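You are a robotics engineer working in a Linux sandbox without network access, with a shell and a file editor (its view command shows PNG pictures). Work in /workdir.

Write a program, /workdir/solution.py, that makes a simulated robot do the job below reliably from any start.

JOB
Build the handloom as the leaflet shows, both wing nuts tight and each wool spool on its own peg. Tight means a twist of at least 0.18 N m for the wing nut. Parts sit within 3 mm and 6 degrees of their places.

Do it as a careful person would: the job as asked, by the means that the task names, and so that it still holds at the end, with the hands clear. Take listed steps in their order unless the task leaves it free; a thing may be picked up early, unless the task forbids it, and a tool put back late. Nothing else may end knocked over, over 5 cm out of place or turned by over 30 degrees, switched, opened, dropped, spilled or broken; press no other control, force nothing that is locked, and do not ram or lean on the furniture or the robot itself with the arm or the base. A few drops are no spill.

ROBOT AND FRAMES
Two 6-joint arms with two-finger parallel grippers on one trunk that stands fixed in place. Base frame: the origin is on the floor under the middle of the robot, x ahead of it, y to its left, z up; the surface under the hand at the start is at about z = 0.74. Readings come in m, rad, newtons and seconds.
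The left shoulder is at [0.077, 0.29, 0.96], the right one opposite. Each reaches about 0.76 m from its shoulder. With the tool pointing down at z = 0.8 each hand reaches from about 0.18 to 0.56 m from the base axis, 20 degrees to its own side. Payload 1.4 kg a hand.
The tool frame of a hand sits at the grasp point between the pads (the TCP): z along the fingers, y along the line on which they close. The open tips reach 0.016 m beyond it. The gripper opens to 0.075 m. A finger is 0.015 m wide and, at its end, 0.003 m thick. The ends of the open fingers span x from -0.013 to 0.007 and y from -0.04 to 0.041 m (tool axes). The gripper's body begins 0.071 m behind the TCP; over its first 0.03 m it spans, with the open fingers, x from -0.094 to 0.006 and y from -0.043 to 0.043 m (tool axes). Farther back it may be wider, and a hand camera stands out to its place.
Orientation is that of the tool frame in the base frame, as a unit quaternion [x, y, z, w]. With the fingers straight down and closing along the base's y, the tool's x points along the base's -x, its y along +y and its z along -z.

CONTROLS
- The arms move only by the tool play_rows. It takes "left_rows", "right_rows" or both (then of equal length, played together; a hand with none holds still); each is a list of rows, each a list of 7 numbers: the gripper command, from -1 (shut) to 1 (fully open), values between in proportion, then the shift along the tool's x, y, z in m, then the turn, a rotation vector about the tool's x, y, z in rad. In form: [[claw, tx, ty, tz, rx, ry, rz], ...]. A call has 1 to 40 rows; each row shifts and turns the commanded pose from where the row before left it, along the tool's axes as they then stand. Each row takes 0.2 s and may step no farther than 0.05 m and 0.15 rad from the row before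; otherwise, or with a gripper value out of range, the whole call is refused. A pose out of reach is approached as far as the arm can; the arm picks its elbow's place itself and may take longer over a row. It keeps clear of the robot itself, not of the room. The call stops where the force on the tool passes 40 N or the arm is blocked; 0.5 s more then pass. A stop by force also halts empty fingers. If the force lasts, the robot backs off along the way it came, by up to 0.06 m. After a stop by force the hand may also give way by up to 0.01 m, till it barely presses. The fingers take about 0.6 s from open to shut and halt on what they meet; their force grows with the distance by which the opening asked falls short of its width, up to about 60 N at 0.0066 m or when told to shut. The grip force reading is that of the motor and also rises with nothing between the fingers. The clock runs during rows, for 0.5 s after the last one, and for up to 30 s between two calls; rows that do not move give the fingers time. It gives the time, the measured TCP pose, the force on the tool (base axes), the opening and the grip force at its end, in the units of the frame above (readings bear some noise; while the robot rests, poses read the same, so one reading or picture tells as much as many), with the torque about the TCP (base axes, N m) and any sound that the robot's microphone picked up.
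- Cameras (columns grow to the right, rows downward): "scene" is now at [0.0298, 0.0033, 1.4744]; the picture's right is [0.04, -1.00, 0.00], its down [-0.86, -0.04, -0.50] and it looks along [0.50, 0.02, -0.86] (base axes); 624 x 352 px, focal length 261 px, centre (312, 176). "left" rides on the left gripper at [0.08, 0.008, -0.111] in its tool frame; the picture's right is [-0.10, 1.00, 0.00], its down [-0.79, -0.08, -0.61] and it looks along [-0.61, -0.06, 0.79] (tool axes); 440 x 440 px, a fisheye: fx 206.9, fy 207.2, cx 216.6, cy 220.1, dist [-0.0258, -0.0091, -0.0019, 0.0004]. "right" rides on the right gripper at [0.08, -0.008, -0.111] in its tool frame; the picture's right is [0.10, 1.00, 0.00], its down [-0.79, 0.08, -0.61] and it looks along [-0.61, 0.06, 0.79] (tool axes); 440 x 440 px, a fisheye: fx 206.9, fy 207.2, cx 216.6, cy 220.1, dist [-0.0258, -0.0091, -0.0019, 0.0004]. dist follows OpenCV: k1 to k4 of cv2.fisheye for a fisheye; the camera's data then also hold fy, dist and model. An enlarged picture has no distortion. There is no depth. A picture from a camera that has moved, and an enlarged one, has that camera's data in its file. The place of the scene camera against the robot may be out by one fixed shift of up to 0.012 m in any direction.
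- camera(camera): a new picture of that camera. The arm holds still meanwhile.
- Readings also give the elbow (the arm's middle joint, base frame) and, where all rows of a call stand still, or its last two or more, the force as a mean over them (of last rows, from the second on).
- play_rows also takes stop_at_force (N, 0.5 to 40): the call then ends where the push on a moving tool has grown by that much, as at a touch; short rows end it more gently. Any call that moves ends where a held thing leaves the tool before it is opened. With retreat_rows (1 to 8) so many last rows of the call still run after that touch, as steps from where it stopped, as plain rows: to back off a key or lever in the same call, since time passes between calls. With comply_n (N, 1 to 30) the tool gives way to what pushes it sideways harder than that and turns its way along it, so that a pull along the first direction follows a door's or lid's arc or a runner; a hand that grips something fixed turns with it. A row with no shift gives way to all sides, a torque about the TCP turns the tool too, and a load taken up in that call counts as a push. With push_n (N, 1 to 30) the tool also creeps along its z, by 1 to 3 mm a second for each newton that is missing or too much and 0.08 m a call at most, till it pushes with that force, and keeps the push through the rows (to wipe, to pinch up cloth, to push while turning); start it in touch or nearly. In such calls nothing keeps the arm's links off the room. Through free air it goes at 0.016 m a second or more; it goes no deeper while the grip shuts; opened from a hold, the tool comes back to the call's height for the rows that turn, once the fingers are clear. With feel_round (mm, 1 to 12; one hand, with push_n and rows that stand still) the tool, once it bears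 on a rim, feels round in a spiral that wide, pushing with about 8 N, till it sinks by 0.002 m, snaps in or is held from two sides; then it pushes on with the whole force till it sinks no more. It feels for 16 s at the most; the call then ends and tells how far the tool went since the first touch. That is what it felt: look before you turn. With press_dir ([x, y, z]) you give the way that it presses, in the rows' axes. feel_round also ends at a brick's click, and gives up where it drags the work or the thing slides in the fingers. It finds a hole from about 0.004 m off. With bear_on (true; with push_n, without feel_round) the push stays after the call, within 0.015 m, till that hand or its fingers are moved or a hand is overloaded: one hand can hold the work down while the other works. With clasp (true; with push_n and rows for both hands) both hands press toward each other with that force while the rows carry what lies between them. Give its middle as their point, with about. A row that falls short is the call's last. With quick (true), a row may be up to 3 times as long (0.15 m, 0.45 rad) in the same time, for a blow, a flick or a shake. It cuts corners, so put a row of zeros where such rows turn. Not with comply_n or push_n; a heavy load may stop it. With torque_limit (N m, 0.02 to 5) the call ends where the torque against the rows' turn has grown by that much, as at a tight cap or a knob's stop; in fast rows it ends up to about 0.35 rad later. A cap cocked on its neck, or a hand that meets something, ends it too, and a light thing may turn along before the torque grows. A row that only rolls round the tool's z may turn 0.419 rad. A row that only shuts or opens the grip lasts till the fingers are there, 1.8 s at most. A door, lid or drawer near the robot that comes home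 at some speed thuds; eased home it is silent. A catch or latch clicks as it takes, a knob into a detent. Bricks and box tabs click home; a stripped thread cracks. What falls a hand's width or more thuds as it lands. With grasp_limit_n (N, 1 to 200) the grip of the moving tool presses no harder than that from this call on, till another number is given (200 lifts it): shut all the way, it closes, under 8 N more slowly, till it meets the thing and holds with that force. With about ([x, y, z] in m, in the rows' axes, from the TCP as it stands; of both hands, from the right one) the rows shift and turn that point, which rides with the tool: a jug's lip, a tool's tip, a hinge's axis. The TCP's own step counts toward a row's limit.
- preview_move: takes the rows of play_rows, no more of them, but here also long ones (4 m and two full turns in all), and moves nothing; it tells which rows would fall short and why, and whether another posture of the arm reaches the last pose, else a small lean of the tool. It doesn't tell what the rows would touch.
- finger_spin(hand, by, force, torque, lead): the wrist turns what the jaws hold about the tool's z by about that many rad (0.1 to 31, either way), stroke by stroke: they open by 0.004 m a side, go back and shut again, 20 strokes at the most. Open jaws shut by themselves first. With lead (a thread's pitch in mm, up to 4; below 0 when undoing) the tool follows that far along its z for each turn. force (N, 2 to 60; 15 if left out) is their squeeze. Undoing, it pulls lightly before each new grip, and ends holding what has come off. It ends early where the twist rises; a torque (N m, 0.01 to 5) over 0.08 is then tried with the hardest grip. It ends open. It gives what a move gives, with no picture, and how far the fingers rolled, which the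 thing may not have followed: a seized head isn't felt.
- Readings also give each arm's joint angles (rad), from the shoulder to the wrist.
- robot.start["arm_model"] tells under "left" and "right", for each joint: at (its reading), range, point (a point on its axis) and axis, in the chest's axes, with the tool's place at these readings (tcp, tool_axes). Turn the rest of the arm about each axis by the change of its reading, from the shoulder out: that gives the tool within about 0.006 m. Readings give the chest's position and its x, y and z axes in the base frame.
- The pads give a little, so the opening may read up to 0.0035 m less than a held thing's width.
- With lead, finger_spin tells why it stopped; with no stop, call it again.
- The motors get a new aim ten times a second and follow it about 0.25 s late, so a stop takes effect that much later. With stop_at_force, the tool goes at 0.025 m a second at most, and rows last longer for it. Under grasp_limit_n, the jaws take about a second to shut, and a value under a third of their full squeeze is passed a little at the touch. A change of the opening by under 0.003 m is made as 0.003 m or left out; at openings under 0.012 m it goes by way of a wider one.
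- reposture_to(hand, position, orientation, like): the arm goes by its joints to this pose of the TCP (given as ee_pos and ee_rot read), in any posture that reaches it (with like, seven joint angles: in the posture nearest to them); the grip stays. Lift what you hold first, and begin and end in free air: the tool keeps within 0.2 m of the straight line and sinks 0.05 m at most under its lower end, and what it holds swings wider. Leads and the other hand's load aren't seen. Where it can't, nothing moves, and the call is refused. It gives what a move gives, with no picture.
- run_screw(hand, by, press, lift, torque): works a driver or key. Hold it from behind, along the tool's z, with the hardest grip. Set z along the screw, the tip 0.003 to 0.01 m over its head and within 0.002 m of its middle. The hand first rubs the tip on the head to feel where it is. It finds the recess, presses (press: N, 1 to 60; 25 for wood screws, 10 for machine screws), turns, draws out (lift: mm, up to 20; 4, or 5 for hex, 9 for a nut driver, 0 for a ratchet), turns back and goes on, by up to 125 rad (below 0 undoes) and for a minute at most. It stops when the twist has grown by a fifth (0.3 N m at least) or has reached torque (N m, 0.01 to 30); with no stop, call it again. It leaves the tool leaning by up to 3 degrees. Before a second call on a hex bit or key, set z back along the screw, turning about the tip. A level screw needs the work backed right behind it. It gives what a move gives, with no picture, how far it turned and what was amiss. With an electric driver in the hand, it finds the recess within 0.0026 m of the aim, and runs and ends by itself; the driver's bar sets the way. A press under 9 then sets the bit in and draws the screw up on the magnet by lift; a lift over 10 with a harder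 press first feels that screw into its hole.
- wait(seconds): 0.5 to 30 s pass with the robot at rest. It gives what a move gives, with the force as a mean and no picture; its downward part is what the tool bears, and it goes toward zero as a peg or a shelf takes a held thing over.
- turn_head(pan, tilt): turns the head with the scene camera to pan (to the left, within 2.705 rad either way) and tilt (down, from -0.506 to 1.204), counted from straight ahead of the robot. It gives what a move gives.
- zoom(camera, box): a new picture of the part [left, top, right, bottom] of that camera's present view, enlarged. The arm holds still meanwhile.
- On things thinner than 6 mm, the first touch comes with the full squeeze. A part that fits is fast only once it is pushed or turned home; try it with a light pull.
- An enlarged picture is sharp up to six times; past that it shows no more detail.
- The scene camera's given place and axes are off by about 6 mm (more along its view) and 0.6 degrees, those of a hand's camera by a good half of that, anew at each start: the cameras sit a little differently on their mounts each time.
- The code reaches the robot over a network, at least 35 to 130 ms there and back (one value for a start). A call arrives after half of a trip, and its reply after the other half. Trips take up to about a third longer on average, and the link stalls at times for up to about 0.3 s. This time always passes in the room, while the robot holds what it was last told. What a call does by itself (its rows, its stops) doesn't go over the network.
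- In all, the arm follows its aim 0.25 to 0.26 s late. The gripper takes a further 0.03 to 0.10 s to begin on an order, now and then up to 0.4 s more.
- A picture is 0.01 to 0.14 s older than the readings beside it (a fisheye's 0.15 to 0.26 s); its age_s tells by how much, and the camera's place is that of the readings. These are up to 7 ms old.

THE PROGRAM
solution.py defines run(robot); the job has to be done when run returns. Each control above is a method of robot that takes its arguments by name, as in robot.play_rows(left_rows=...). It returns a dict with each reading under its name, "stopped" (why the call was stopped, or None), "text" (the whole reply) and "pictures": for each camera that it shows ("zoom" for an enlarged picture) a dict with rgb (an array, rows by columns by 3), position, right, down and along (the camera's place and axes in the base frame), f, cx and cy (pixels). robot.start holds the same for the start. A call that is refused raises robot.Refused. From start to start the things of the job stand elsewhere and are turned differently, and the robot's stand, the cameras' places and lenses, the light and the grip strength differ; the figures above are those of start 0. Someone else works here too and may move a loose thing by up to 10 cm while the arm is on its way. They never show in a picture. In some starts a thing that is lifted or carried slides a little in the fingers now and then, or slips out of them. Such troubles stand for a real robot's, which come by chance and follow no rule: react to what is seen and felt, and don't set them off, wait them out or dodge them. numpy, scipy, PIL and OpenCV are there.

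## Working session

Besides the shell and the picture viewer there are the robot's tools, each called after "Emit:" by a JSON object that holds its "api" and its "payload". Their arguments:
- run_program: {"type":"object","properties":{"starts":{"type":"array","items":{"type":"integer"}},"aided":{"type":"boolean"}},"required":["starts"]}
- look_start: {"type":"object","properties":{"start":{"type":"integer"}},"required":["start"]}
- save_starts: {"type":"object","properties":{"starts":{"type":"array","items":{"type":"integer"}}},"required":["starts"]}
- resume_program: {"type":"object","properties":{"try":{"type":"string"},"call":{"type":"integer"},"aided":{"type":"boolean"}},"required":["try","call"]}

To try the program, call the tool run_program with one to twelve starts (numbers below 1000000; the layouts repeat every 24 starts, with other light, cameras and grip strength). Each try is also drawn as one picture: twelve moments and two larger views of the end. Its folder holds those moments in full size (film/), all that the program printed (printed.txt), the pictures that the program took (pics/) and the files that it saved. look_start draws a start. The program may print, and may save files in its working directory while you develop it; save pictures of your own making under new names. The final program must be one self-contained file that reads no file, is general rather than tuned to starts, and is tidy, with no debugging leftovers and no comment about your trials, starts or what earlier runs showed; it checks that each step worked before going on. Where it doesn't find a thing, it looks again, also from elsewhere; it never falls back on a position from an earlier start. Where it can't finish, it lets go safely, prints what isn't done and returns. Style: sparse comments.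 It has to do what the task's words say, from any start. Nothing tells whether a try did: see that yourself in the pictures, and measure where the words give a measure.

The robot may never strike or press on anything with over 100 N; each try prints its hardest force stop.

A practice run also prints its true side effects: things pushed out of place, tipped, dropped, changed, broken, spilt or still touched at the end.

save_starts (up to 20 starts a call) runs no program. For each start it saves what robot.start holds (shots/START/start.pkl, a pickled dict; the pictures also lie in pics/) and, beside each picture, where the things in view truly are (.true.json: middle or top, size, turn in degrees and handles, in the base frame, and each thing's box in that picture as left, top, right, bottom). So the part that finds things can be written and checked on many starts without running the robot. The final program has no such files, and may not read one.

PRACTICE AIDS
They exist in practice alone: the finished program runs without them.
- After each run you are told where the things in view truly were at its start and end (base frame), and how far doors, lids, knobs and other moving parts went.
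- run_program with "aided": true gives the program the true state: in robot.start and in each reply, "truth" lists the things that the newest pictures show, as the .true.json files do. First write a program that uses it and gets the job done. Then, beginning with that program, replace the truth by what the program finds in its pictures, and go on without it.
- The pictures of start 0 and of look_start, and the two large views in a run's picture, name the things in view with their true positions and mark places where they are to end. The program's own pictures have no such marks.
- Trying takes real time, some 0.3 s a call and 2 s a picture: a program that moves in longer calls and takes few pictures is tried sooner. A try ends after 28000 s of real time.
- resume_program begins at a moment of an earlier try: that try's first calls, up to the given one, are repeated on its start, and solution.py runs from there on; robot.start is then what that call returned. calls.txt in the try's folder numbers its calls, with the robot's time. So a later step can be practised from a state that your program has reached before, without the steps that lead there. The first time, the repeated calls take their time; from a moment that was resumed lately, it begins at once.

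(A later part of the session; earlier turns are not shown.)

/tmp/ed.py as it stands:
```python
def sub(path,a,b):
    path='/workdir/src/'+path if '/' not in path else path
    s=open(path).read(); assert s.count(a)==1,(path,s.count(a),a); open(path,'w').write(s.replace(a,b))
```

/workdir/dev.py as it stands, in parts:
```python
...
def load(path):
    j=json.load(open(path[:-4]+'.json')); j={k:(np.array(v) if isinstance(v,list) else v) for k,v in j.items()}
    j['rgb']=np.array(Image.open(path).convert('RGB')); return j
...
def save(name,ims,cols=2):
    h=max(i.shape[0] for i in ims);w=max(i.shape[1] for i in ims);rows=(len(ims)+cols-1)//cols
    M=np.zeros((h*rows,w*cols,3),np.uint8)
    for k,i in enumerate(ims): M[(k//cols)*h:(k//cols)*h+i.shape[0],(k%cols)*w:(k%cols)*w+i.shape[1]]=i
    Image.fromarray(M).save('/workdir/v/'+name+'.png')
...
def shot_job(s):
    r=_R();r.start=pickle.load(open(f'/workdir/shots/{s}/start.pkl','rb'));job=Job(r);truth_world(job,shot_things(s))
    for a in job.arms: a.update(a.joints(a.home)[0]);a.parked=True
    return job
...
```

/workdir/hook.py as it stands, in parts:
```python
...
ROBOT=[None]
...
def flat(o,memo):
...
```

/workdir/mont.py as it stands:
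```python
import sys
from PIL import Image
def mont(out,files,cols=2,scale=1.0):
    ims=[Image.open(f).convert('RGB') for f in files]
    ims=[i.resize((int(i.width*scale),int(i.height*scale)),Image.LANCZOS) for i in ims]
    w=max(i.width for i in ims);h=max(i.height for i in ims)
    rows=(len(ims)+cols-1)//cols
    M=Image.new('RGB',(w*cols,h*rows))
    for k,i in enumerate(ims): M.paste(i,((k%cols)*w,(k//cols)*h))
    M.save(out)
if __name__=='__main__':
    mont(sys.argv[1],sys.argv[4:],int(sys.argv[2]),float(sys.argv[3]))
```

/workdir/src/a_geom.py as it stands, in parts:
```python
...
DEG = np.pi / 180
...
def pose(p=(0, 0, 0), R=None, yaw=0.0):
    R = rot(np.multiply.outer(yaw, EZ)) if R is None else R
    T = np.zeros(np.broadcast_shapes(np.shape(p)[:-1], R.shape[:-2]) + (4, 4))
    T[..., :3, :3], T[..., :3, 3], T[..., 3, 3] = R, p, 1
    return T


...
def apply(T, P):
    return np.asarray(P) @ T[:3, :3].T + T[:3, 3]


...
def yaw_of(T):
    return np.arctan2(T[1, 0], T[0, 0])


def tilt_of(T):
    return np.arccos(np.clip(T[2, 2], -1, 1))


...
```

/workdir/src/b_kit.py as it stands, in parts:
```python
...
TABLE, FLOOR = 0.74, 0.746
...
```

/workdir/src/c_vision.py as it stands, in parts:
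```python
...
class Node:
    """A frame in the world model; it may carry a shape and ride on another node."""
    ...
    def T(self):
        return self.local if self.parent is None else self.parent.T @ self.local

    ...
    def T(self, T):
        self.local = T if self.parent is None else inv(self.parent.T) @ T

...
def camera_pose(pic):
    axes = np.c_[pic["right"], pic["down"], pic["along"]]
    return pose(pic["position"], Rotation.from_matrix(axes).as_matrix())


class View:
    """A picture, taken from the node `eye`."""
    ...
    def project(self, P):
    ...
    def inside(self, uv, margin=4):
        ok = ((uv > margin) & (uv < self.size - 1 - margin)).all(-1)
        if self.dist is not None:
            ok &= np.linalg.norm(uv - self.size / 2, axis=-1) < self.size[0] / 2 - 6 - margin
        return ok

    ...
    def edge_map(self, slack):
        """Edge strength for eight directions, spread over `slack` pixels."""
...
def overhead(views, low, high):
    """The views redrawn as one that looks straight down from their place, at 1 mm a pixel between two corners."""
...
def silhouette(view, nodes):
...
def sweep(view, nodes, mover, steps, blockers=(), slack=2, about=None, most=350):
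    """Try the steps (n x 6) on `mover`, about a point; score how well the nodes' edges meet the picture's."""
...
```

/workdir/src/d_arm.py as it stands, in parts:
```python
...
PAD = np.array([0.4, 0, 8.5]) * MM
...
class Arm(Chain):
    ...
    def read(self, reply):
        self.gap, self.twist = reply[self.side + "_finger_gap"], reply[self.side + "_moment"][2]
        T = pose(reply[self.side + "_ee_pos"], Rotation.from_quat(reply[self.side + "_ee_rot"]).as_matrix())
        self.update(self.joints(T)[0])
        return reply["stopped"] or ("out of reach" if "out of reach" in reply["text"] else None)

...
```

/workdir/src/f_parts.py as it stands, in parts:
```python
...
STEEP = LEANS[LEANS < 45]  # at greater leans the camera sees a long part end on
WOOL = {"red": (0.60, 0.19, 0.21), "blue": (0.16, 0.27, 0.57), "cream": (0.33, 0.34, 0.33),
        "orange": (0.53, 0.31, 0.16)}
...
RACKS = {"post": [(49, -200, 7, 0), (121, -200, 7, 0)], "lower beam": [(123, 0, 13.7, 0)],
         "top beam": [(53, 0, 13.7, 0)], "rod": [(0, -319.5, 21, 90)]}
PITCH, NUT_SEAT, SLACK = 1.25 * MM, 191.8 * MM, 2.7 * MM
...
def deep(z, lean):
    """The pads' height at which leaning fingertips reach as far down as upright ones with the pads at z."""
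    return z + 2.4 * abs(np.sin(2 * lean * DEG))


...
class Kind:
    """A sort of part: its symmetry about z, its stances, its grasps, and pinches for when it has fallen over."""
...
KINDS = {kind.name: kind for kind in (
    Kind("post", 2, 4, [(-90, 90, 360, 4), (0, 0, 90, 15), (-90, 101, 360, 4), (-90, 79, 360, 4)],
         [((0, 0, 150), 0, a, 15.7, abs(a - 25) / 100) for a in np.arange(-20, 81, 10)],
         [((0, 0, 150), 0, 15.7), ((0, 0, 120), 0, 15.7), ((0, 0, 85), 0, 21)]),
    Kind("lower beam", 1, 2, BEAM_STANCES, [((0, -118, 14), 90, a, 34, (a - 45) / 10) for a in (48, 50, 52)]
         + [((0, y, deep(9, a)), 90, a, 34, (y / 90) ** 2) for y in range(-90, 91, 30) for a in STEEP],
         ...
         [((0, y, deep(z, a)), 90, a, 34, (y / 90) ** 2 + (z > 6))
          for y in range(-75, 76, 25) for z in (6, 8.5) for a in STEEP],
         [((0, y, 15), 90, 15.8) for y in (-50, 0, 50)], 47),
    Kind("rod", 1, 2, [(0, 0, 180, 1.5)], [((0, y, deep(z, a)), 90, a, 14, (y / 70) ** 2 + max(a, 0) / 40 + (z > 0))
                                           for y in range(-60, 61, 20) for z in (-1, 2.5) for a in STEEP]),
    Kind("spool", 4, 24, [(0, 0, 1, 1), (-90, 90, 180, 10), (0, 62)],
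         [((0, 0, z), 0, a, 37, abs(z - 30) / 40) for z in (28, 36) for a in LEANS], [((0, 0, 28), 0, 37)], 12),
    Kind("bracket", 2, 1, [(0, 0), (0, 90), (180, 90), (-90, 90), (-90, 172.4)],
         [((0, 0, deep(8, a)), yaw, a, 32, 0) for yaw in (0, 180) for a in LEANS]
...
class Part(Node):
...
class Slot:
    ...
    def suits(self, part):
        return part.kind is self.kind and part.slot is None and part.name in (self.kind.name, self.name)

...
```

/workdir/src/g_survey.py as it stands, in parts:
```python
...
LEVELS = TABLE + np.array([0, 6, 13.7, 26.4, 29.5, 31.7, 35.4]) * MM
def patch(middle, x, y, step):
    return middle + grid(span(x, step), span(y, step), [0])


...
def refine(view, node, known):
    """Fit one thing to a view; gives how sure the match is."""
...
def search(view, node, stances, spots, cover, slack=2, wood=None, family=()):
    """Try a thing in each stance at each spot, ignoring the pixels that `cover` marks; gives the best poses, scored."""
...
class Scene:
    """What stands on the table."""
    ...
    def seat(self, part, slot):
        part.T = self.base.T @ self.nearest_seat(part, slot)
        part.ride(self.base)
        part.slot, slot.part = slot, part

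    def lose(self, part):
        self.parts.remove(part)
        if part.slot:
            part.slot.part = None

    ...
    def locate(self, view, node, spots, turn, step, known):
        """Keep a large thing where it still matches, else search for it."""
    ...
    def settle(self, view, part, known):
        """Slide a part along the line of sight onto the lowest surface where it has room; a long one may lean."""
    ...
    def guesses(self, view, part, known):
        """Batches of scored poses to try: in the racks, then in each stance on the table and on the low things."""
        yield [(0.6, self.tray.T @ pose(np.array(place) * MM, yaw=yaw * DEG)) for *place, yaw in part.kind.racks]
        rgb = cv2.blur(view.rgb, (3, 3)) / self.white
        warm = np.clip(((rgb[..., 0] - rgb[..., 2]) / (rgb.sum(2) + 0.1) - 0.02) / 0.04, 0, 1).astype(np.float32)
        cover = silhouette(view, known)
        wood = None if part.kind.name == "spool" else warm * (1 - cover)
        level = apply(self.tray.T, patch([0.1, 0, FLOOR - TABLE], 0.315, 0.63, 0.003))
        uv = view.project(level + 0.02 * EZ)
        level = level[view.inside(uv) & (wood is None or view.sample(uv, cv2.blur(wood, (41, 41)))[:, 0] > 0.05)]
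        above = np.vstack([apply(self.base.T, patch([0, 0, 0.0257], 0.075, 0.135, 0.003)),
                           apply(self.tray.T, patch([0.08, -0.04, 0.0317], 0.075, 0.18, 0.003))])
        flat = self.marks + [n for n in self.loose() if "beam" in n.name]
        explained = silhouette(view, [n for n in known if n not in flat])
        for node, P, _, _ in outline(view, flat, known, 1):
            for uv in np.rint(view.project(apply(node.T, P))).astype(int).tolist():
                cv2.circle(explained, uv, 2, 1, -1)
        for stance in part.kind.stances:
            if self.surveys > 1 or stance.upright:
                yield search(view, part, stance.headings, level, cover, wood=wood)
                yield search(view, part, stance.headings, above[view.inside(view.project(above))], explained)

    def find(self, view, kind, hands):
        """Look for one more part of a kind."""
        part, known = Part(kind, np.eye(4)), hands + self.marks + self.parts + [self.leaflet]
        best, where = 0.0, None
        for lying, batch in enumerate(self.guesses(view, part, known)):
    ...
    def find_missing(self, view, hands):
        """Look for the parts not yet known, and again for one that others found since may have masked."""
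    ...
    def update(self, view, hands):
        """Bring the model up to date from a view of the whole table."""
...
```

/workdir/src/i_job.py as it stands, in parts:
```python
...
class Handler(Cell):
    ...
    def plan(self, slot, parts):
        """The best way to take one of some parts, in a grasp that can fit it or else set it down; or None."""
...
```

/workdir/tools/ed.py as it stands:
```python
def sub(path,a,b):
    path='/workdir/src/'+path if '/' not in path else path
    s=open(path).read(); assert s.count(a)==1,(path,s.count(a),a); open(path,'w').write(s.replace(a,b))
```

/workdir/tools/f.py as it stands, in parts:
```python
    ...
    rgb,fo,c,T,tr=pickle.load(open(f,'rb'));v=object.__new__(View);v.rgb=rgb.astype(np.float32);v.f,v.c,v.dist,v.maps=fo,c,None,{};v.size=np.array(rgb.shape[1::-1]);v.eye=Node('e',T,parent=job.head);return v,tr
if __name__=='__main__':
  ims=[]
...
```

View /tmp/m.png

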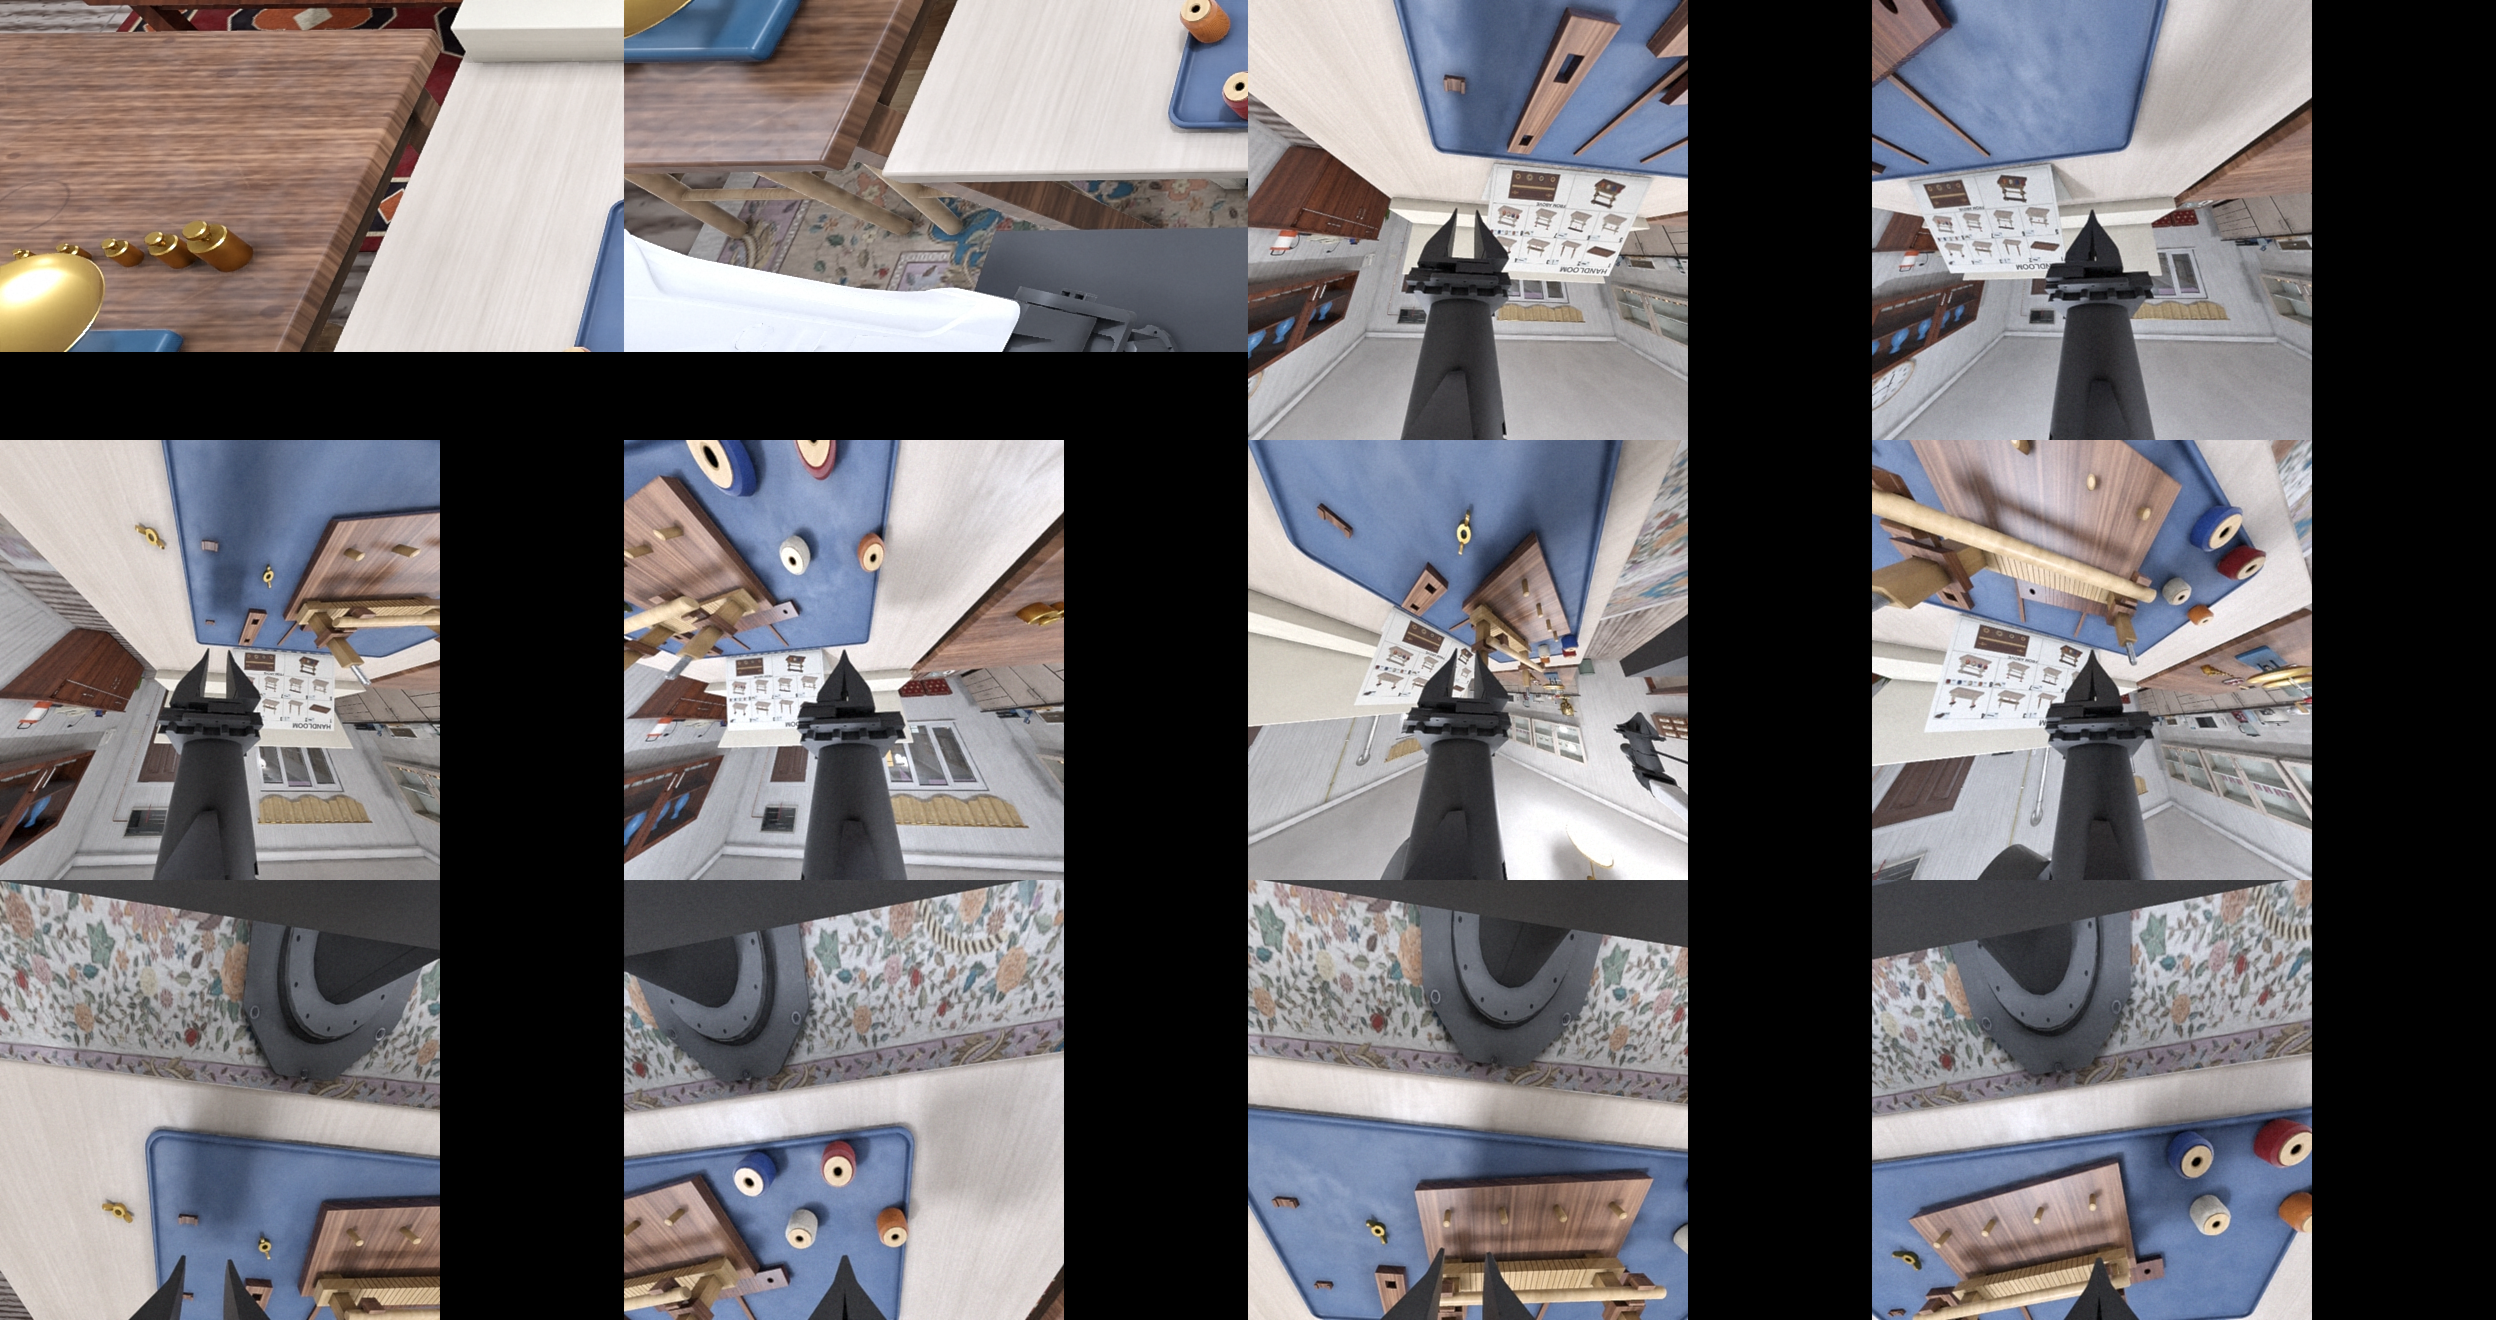

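```bash
cd /workdir && cat > /tmp/s69.py <<'EOF'
from dev import *
D='/workdir/runs/044_start69/pics/'
def hview(n,head):
    vs=[View(load(D+'%03d_scene.png'%n),head)]+[View(load(D+'%03d_zoom.png'%k),head) for k in range(n+1,n+7)]
    return overhead(vs,np.array([0.13,-0.78]),np.array([0.9,0.72]))
def state():
    N=Scene.note;Scene.note=lambda *a:None
    job=shot_job(21);job.parts=[];job.tray.T=job.base.T=job.leaflet.T=np.eye(4)
    job.head=Node('head',camera_pose(load(D+'004_scene.png')))
    job.update(hview(4,job.head),[job.stand])
    for slot in job.slots[:6]:
        p=next(p for p in job.parts if slot.suits(p));job.seat(p,slot)
    job.lose(next(p for p in job.parts if p.name=='top beam'))
    v=hview(644,job.head);job.locate(v,job.base,patch(job.base.p,.05,.05,.004),42,3,[job.tray])
    Scene.note=N;return job,v
if __name__=='__main__':
    job,v=state();ROBOT[0]=job.robot;job.robot=None
    for a in job.arms: a.robot=None
    memo={};root=flat(job,memo);pickle.dump((root,memo,0),open('/tmp/s69.pkl','wb'))
    job.update(v,[job.stand])
    print(job.base.p,yaw_of(job.base.T)/DEG,job.base.match)
    save('hc',[draw2(v,job.marks+job.parts,job.marks+job.parts,scale=2)[500:1300,900:1900]],1)
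EOF
ls shots | tr '\n' ' '; ./py /tmp/s69.py | cut -c1-120
```

```text
0 1 10 11 12 13 14 15 16 17 18 19 2 20 21 22 23 3 4 5 6 7 8 9    locate tray 0.97 0.97 [0.1  0.04] 0.0
   locate base 0.97 0.97 [-0.14  0.02] -0.0
   check post 0.88 77 [-0.45  0.09  0.  ]
   check post 0.90 86 [-0.07 -0.02  0.  ]
   check lower beam 1.00 168 [-0.08 -0.29  0.  ]
   ends 1.58 -1.0
   check rod 0.93 150 [-0.16  0.99 -0.  ]
   check cream spool 0.96 78 [0.38 0.1  0.  ]
   check red spool 0.98 79 [-0.01 -0.12  0.  ]
   check blue spool 0.93 74 [0.44 0.12 0.  ]
   check orange spool 0.92 77 [ 0.15 -0.02  0.  ]
   check bracket 0.81 90 [-0.45 -0.47 -0.  ]
   check bracket 0.80 104 [-0.66 -0.13 -0.  ]
   check nut 0.94 42 [ 0.4  -0.06 -0.  ]
   check nut 0.91 46 [-0.35 -0.2  -0.  ]
   find top beam 0.53 [591.0, -66.0, 775.0, 90]
[0.39 0.01 0.75] 8.619846644349362 0.821826280623608
```

View /workdir/v/hc.png

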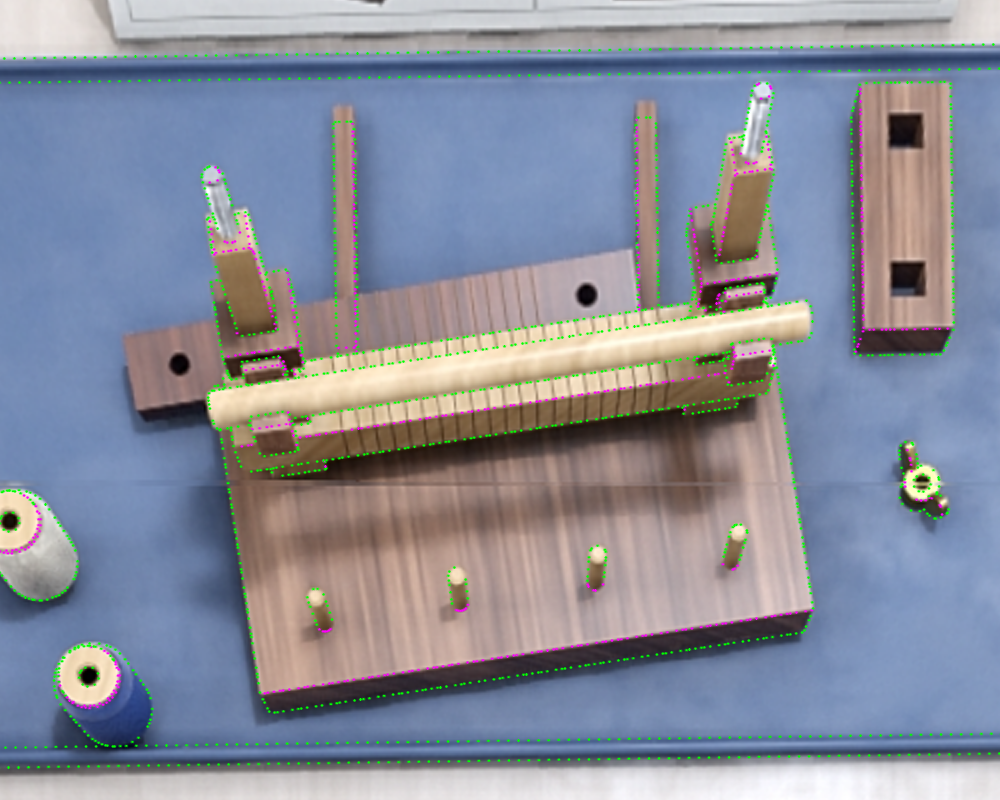

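```bash
cd /workdir && cat > /tmp/s70.py <<'EOF'
exec(open('/tmp/s69.py').read().split("if __name__")[0])
job=ck('/tmp/s69.pkl');job.rng=np.random.default_rng(0);v=hview(644,job.head);job.surveys=3
off=job.base.p-np.array([.437,.008,0])+40e-3*job.base.T[:3,0];print(off)
part=Part(KINDS['top beam'],pose([.483+off[0],.065+off[1],TABLE+.0137],yaw=8.5*DEG));known=[job.stand]+job.marks+job.parts+[job.leaflet]
print('refine %.2f'%refine(v,part,known),part.p*1e3,part.points);T=part.T
job.settle(v,part,known);print('settled %.2f'%refine(v,part,known),part.p*1e3,part.points,tilt_of(part.T)/DEG);T2=part.T
for k,batch in enumerate(job.guesses(v,part,known)):
    print(k,[('%.2f'%sc,(B[:3,3]*1e3).round().tolist(),round(yaw_of(B)/DEG)) for sc,B in batch[:5]])
rest=copy.copy(v);cover=silhouette(v,known);rest.maps={2:v.edge_map(2)*(1-cv2.dilate(cover,np.ones((3,3))))};part.T=T
print(sweep(rest,[part],part,np.zeros((1,6)),most=110),sweep(v,[part],part,np.zeros((1,6)),known,most=110))
part.T=T2;job.parts.append(part);job.stale=False
t0=time.time();p=job.plan(job.slots[6],[part]);print(p and (p[0].side,job.cost,apply(p[3].T,PAD)*1e3),time.time()-t0)
EOF
./py /tmp/s70.py | cut -c1-260; cat src/e_plan.py
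```

```text
[-0.01  0.01  0.75]
refine 0.82 [471.8   75.98 753.7 ] 104.0
settled 0.80 [472.42  75.95 752.84] 101.5 2.9219578500084316
0 [('0.60', [497.0, 21.0, 754.0], 1)]
1 [('0.35', [760.0, 655.0, 746.0], 90), ('0.34', [220.0, 647.0, 746.0], 162), ('0.33', [235.0, 642.0, 746.0], 150), ('0.32', [235.0, 645.0, 746.0], 153), ('0.32', [226.0, 648.0, 746.0], 159)]
2 [('0.38', [421.0, 30.0, 772.0], 9), ('0.36', [383.0, 24.0, 772.0], 6), ('0.35', [387.0, 16.0, 772.0], 12), ('0.34', [567.0, -42.0, 772.0], 0), ('0.34', [426.0, -3.0, 772.0], 9)]
3 [('0.47', [634.0, 658.0, 763.0], -45), ('0.45', [715.0, 659.0, 763.0], -45), ('0.44', [361.0, 654.0, 763.0], -45), ('0.42', [226.0, 652.0, 763.0], 15), ('0.41', [226.0, 646.0, 763.0], 12)]
4 [('0.43', [372.0, 20.0, 789.0], 54), ('0.41', [372.0, 20.0, 789.0], 51), ('0.40', [569.0, -75.0, 789.0], 45), ('0.40', [376.0, -4.0, 789.0], 54), ('0.37', [569.0, -99.0, 789.0], 48)]
[0.33] [0.71]
None 3.028705358505249


# ---------------------------------------------------------------- clearance, paths and grasps

BACK_OFF, SPARE = 0.055, 0.012


def clearances(pieces, obstacles, cap):
    """Distances, up to cap, by posture, piece and obstacle."""
    out = np.full((len(pieces[0][1]), len(pieces), len(obstacles)), cap)
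    backs = inv(np.array([node.T for node in obstacles]))
    middles, halves = (np.array([getattr(node.shape, key) for node in obstacles]) for key in ("middle", "half"))
    for i, (shape, T, margin) in enumerate(pieces):
        rel = backs[:, None] @ T
        at = rel[..., :3, :3] @ shape.middle + rel[..., :3, 3] - middles[:, None]
        near = (abs(at) - abs(rel[..., :3, :3]) @ shape.half - halves[:, None]).max(-1) < cap + margin
        for j in np.flatnonzero(near.any(1)):
            for rows in np.array_split(np.flatnonzero(near[j]), near[j].sum() // 60 + 1):
                P = shape.skin @ rel[j, rows, :3, :3].swapaxes(1, 2) + rel[j, rows, None, :3, 3]
                close = (abs(P - middles[j]) < halves[j] + cap + margin).all(-1)
                d = np.full(close.shape, cap + margin)
                d[close] = obstacles[j].shape.distance(P[close])
                out[rows, i, j] = np.minimum(d.min(1) - margin, cap)
    return out


def clearance(arm, Q, obstacles, gap=None):
    pieces = arm.pieces(Q, gap or arm.gap)
    if arm.held:
        pieces.append((arm.held.shape, arm.tool_at(Q) @ arm.held.local, 0.0))
    return np.minimum(clearances(pieces, obstacles, 0.025).min((1, 2)), arm.standoff(arm.unfold(Q)[1]) + 0.007)


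def way_out(arm, q, obstacles, gap=None):
    """Postures from q straight out into air so free that the fingers can go to a new gap there."""
    ways = []
    for way in (1,) if arm.held else (0, 1):
        Q, room = arm.solve(backed(arm.tool_at(q), way, np.arange(0, 0.22, 0.005)[:, None]))
        free = [clearance(arm, Q, obstacles, g) for g in (np.linspace(arm.gap, gap, 3) if gap else [None])]
        end = np.argmax((np.min(free, 0) > 0.016) | (room < min(room[0], 0) - 0.03))
        along = free[0][:end + 1]
        ways.append((along.min() + 0.3 * along.mean() + 0.3 * np.min(free, 0)[end], [q] + list(Q[1:end + 1])))
    return max(ways, key=lambda w: w[0])[1]


def route(arm, goal, obstacles):
    """Postures from the arm's to goal with free straight ways between them."""
    ends = np.array([arm.q, goal])
    tools = arm.tool_at(ends)
    spare = clearance(arm, ends, obstacles)

    def free(Q):
        away = np.linalg.norm(arm.tool_at(Q)[:, None, :3, 3] - tools[:, :3, 3], axis=2)
        need = np.minimum(0.02, (spare - 0.3 * abs(spare) - MM + 0.12 * away).min(1))
        return clearance(arm, Q, obstacles) > need

    rng = np.random.default_rng(0)
    ladders = np.vstack([backed(T, way, np.array([[0.04], [0.09], [0.15], [0.24]])) for T in tools for way in (0, 1)])
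    for count in (0, 30, 100, 250):
        share = rng.uniform(-0.3, 1.3, (4 * count, 1)).clip(0, 1)
        T = arm.tool_at(ends[0] + share * (ends[1] - ends[0]) + rng.normal(0, count / 1000, (4 * count, 6)))
        shift = rng.normal(0, 0.02 + count / 4000, (4 * count, 3)) + rng.uniform(0, 1, (4 * count, 1)) * [-0.04, 0, 0.2]
        Q, room = arm.solve(np.vstack([ladders, pose(shift) @ T]))
        Q = np.vstack([Q[room > 0][:count + 16], arm.joints(arm.home)[0]])
        Q = np.vstack([ends, Q[free(Q)]])
        low = np.maximum(1.02 - arm.tool_at(Q)[:, 2, 3], 0)
        length = np.linalg.norm((Q[:, None] - Q) * [1, 1, 1, 0.6, 0.5, 0.3], axis=2) + 0.08
        cost = length * (1 + (count > 0) * 8 * (low[:, None] + low))
        checked = set()
        for _ in range(60 + count):
            total, before = dijkstra(cost, indices=1, return_predecessors=True)
            if not np.isfinite(total[0]):
                break
            path = [0]
            while path[-1] != 1:
                path.append(before[path[-1]])
            for a, b in zip(path, path[1:]):
                leg = np.linspace(Q[a], Q[b], int(length[a, b] / 0.025) + 2)[1:-1]
                if (a, b) not in checked and not free(leg).all():
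                    cost[a, b] = cost[b, a] = np.inf
                    break
                checked.add((a, b))
            else:
                return Q[path]
    raise Setback("no free way for the %s arm" % arm.side)


def backed(T, way, distance):
    """Tool poses drawn back along the fingers (way 0), upward (1) or between the two."""
    d = way * EZ - (1 - way) * T[..., :3, 2]
    return pose(d / np.linalg.norm(d, axis=-1, keepdims=True) * distance) @ T


class Grasps:
    """Tool poses in a part's frame, before and after the pads have squared it, with its width and a cost."""

    def __init__(self, shape, T, width, cost, square=None, gap=None):
        self.shape, self.T, self.width, self.cost = shape, T, width, cost
        self.square, self.gap = (T, width + SPARE) if square is None else (square, gap)

    def only(self, rows):
        return Grasps(self.shape, self.T[rows], self.width[rows], self.cost[rows], self.square[rows], self.gap[rows])

    def squared(self):
        return Grasps(self.shape, self.square, self.width, self.cost)

    def askew(self, tip, twist):
        """The same grasps with the hand tipped and twisted either way about the pads."""
        across = np.cross(EZ, self.T[:, :3, 1])
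        turns = [across * a + EZ * b for a, b in itertools.product({tip, -tip}, {twist, -twist})]
        T = np.vstack([moved(self.T @ pose(PAD), np.c_[0 * turn, turn]) for turn in turns]) @ pose(-PAD)
        rest = self.width, self.cost + 10 * tip + 12 * twist ** 2, self.T, self.gap + 0.012 * max(tip, twist)
        return Grasps(self.shape, T, *(np.concatenate([x] * len(turns)) for x in rest))


def rate(arm, grasps, places, height, obstacles):
    """Costs and ways in, by place and grasp, of taking or leaving a part that goes straight up or down by height."""
    tools = (places[:, None] @ grasps.T).reshape(-1, 4, 4)
    widths, gaps = np.tile(grasps.width, len(places)), np.tile(grasps.gap, len(places))

    def toll(alive, T, opening):
        cost = np.full(len(tools), np.inf)
        rows = np.flatnonzero(alive)
        if len(rows):
            Q, room = arm.solve(T[rows].reshape(-1, 4, 4), 2)
            room = room.reshape(len(rows), -1).min(1)
            Q, rows, room = Q.reshape(len(rows), -1, 6)[room > 0], rows[room > 0], room[room > 0]
        if len(rows):
            d = clearances(arm.pieces(Q.reshape(-1, 6), np.repeat(opening[rows], Q.shape[1])), obstacles, 0.012)
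            d = d.reshape(len(rows), Q.shape[1], -1).min(1)
            crowd = ((1 - d / 0.012) ** 4).sum(1)
            cost[rows] = np.where(d.min(1) > 1.2 * MM, 2 * np.maximum(1 - room / 0.3, 0) ** 2 + 2 * crowd, np.inf)
        return cost

    def backing(T, way):
        return np.stack([backed(T, way, BACK_OFF * k) for k in (0, 0.3, 0.65, 1)], 1)

    def fouls(way):
        """Whether the open hand meets the part itself; one that lies is only approached along the fingers."""
        pieces = arm.hand_pieces(backing(grasps.T, way).reshape(-1, 4, 4), np.repeat(grasps.gap, 4))
        d = clearances(pieces, [Node("part", np.eye(4), grasps.shape)], 0.002)
        return ((d.reshape(len(grasps.T), -1).min(1) < 1.2 * MM) | (way * (places[:, 2, 2, None] < 0.5) > 0)).ravel()

    rises = np.linspace(0, height, int(height / 0.02) + 2)
    alive = (tools[:, 2, 2] < -0.2) & (abs(tools[:, 2, 1]) < 0.75)
    alive &= (arm.joints(tools)[1] > -0.15) & (arm.joints(raised(tools, height))[1] > -0.15)
    alive = np.isfinite(toll(alive, tools[:, None], gaps))
    shut = toll(alive, raised(tools[:, None], rises), widths)
    ways = np.array([toll(np.isfinite(shut) & ~fouls(way), backing(tools, way), gaps) + 0.1 * way for way in (0, 1)])
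    return ((shut + ways.min(0)) / 2).reshape(len(places), -1), ways.argmin(0).reshape(len(places), -1)
```

```bash
cd /workdir && cat > /tmp/e8.py <<'EOF'
exec(open('/tmp/ed.py').read())
sub('f_parts.py','''          for y in range(-75, 76, 25) for z in (6, 8.5) for a in STEEP],
         [((0, y, 15), 90, 15.8)''','''          for y in range(-75, 76, 25) for z in (6, 8.5) for a in STEEP]
         + [((0, y, deep(6, a)), 90, a, 34, LAST_RESORT + abs(y) / 20) for y in (-114, -100, 100, 114) for a in STEEP],
         [((0, y, 15), 90, 15.8)''')
sub('f_parts.py','''    Kind("rod", 1, 2, [(0, 0, 180, 1.5)], [((0, y, deep(z, a)), 90, a, 14, (y / 70) ** 2 + max(a, 0) / 40 + (z > 0))
                                           for y in range(-60, 61, 20) for z in (-1, 2.5) for a in STEEP]),
''','''    Kind("rod", 1, 2, [(0, 0, 180, 1.5)],
         [((0, y, deep(z, a)), 90, a, 14, (y / 70) ** 2 + max(a, 0) / 40 + (z > 0))
          for y in range(-60, 61, 20) for z in (-1, 2.5) for a in STEEP]
         + [((0, y, deep(1, a)), 90, a, 14, LAST_RESORT + 5) for y in (-110, 110) for a in STEEP]),
''')
sub('f_parts.py','''WOOL = {''','''LAST_RESORT = 8  # the cost of a grasp at the end of a long part
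WOOL = {''')
sub('g_survey.py','''                yield search(view, part, stance.headings, above[view.inside(view.project(above))], explained)
''','''                yield search(view, part, stance.headings, above[view.inside(view.project(above))], explained)
        behind = apply(self.base.T, patch([0.12, 0, LEVELS[2] - FLOOR], 0.05, 0.16, 0.002))
        for stance in part.kind.stances if self.surveys > 1 and part.shape.radius > 0.09 else ():
            found = search(view, part, stance.headings, behind, cover)
            yield [(1.4 * score, T) for score, T in found]  # the loom hides some of its edges
''')
sub('g_survey.py','''        """Batches of scored poses to try: in the racks, then in each stance on the table and on the low things."""''','''        """Batches of scored poses to try: in the racks, on the table, on the low things and behind the loom."""''')
EOF
python3 /tmp/e8.py; cat >> /tmp/s70.py <<'EOF'
job.parts.remove(part);t0=time.time();job.find_missing(v,[job.stand]);print(time.time()-t0)
part=job.parts[-1];print(part.name,part.p*1e3,yaw_of(part.T)/DEG)
p=job.plan(job.slots[6],[part]);print(p and (p[0].side,job.cost,apply(p[3].T,PAD)*1e3,p[3].T[:3,2],p[4]))
EOF
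./py /tmp/s70.py | cut -c1-260
```

```text
[-0.01  0.01  0.75]
refine 0.82 [471.8   75.98 753.7 ] 104.0
settled 0.80 [472.42  75.95 752.84] 101.5 2.9219578500084316
0 [('0.60', [497.0, 21.0, 754.0], 1)]
1 [('0.35', [760.0, 655.0, 746.0], 90), ('0.34', [220.0, 647.0, 746.0], 162), ('0.33', [235.0, 642.0, 746.0], 150), ('0.32', [235.0, 645.0, 746.0], 153), ('0.32', [226.0, 648.0, 746.0], 159)]
2 [('0.38', [421.0, 30.0, 772.0], 9), ('0.36', [383.0, 24.0, 772.0], 6), ('0.35', [387.0, 16.0, 772.0], 12), ('0.34', [567.0, -42.0, 772.0], 0), ('0.34', [426.0, -3.0, 772.0], 9)]
3 [('0.47', [634.0, 658.0, 763.0], -45), ('0.45', [715.0, 659.0, 763.0], -45), ('0.44', [361.0, 654.0, 763.0], -45), ('0.42', [226.0, 652.0, 763.0], 15), ('0.41', [226.0, 646.0, 763.0], 12)]
4 [('0.43', [372.0, 20.0, 789.0], 54), ('0.41', [372.0, 20.0, 789.0], 51), ('0.40', [569.0, -75.0, 789.0], 45), ('0.40', [376.0, -4.0, 789.0], 54), ('0.37', [569.0, -99.0, 789.0], 48)]
5 [('0.45', [471.0, 78.0, 754.0], 9), ('0.34', [471.0, 76.0, 754.0], 12), ('0.30', [433.0, 180.0, 754.0], 99), ('0.30', [481.0, 80.0, 754.0], 15), ('0.29', [479.0, 79.0, 754.0], 15)]
6 [('0.36', [461.0, 78.0, 771.0], 54), ('0.29', [434.0, 174.0, 771.0], -39), ('0.28', [472.0, 80.0, 771.0], 54), ('0.27', [459.0, 78.0, 771.0], 57), ('0.26', [469.0, 77.0, 771.0], 60)]
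[0.33] [0.71]
('left', np.float64(13.917457855264058), array([   0.  , -114.  ,    8.36])) 4.533267974853516
   find top beam 0.71 [472.0, 76.0, 761.0, 3]
38.15967845916748
top beam [472.42  75.95 752.84] 11.568951914435662
('left', np.float64(13.917720188912403), array([   0.  , -114.  ,    8.36]), array([ 0.  ,  0.64, -0.77]), np.int64(0))
```

```bash
cd /workdir && grep -n "def pictures" -A24 src/d_arm.py; cd runs/044_start69/pics; for f in 740 745 751 756 761 766 772 777 782 787; do python3 -c "
import json;j=json.load(open('${f}_zoom.json'));print($f,{k:(round(v,1) if isinstance(v,float) else v) for k,v in j.items() if k in('f','cx','cy','box','position','along')})"; done; cd /workdir; P=runs/044_start69/pics; python3 mont.py /tmp/m.png 4 0.8 $P/739_right.png $P/740_zoom.png $P/755_left.png $P/756_zoom.png $P/765_left.png $P/766_zoom.png $P/776_left.png $P/777_zoom.png
```

```text
251:    def pictures(self, *foci):
252-        """A view from the hand's camera, and an enlarged one round each set of points."""
253-        views = [View(self.robot.camera(camera=self.side)["pictures"][self.side], self.eye)]
254-        for focus in foci:
255-            uv = views[0].project(focus).clip(40, 400)
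256-            half = np.clip(np.ptp(uv, axis=0).max() / 2 + 10, 45, 120)
257-            middle = ((uv.min(0) + uv.max(0)) / 2).clip(25 + half, 415 - half)
258-            frame = np.r_[middle - half, middle + half].astype(int).tolist()
259-            views.append(View(self.robot.zoom(camera=self.side, box=frame)["pictures"]["zoom"], self.eye))
260-        return views
740 {'position': [0.461, -0.2942, 0.9525], 'along': [0.9467, 0.0873, -0.31], 'f': 102.6, 'cx': 219.8, 'cy': 219.8}
745 {'position': [0.4589, 0.3007, 0.9544], 'along': [0.9579, -0.0299, -0.2858], 'f': 102.6, 'cx': 219.8, 'cy': 219.8}
751 {'position': [0.3443, -0.2949, 0.9995], 'along': [0.8259, 0.0877, -0.5571], 'f': 102.6, 'cx': 219.8, 'cy': 219.8}
756 {'position': [0.3396, 0.3022, 1.0029], 'along': [0.8435, -0.0152, -0.537], 'f': 102.6, 'cx': 219.8, 'cy': 219.8}
761 {'position': [0.3549, -0.2465, 0.947], 'along': [0.6135, 0.7322, -0.2957], 'f': 102.6, 'cx': 219.8, 'cy': 219.8}
766 {'position': [0.3624, 0.0206, 1.0042], 'along': [0.7503, 0.4042, -0.5233], 'f': 102.6, 'cx': 219.8, 'cy': 219.8}
772 {'position': [0.2363, -0.2961, 1.0394], 'along': [0.65, 0.0919, -0.7544], 'f': 231.5, 'cx': 209.2, 'cy': 402.2}
777 {'position': [0.2325, 0.3016, 1.0415], 'along': [0.6698, -0.0159, -0.7424], 'f': 230.2, 'cx': 220.1, 'cy': 398.5}
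782 {'position': [0.2359, -0.0971, 1.0427], 'along': [0.6245, 0.087, -0.7762], 'f': 234.1, 'cx': 220.2, 'cy': 395.0}
787 {'position': [0.2301, 0.1027, 1.0416], 'along': [0.6832, -0.018, -0.7299], 'f': 230.0, 'cx': 226.4, 'cy': 400.9}
```

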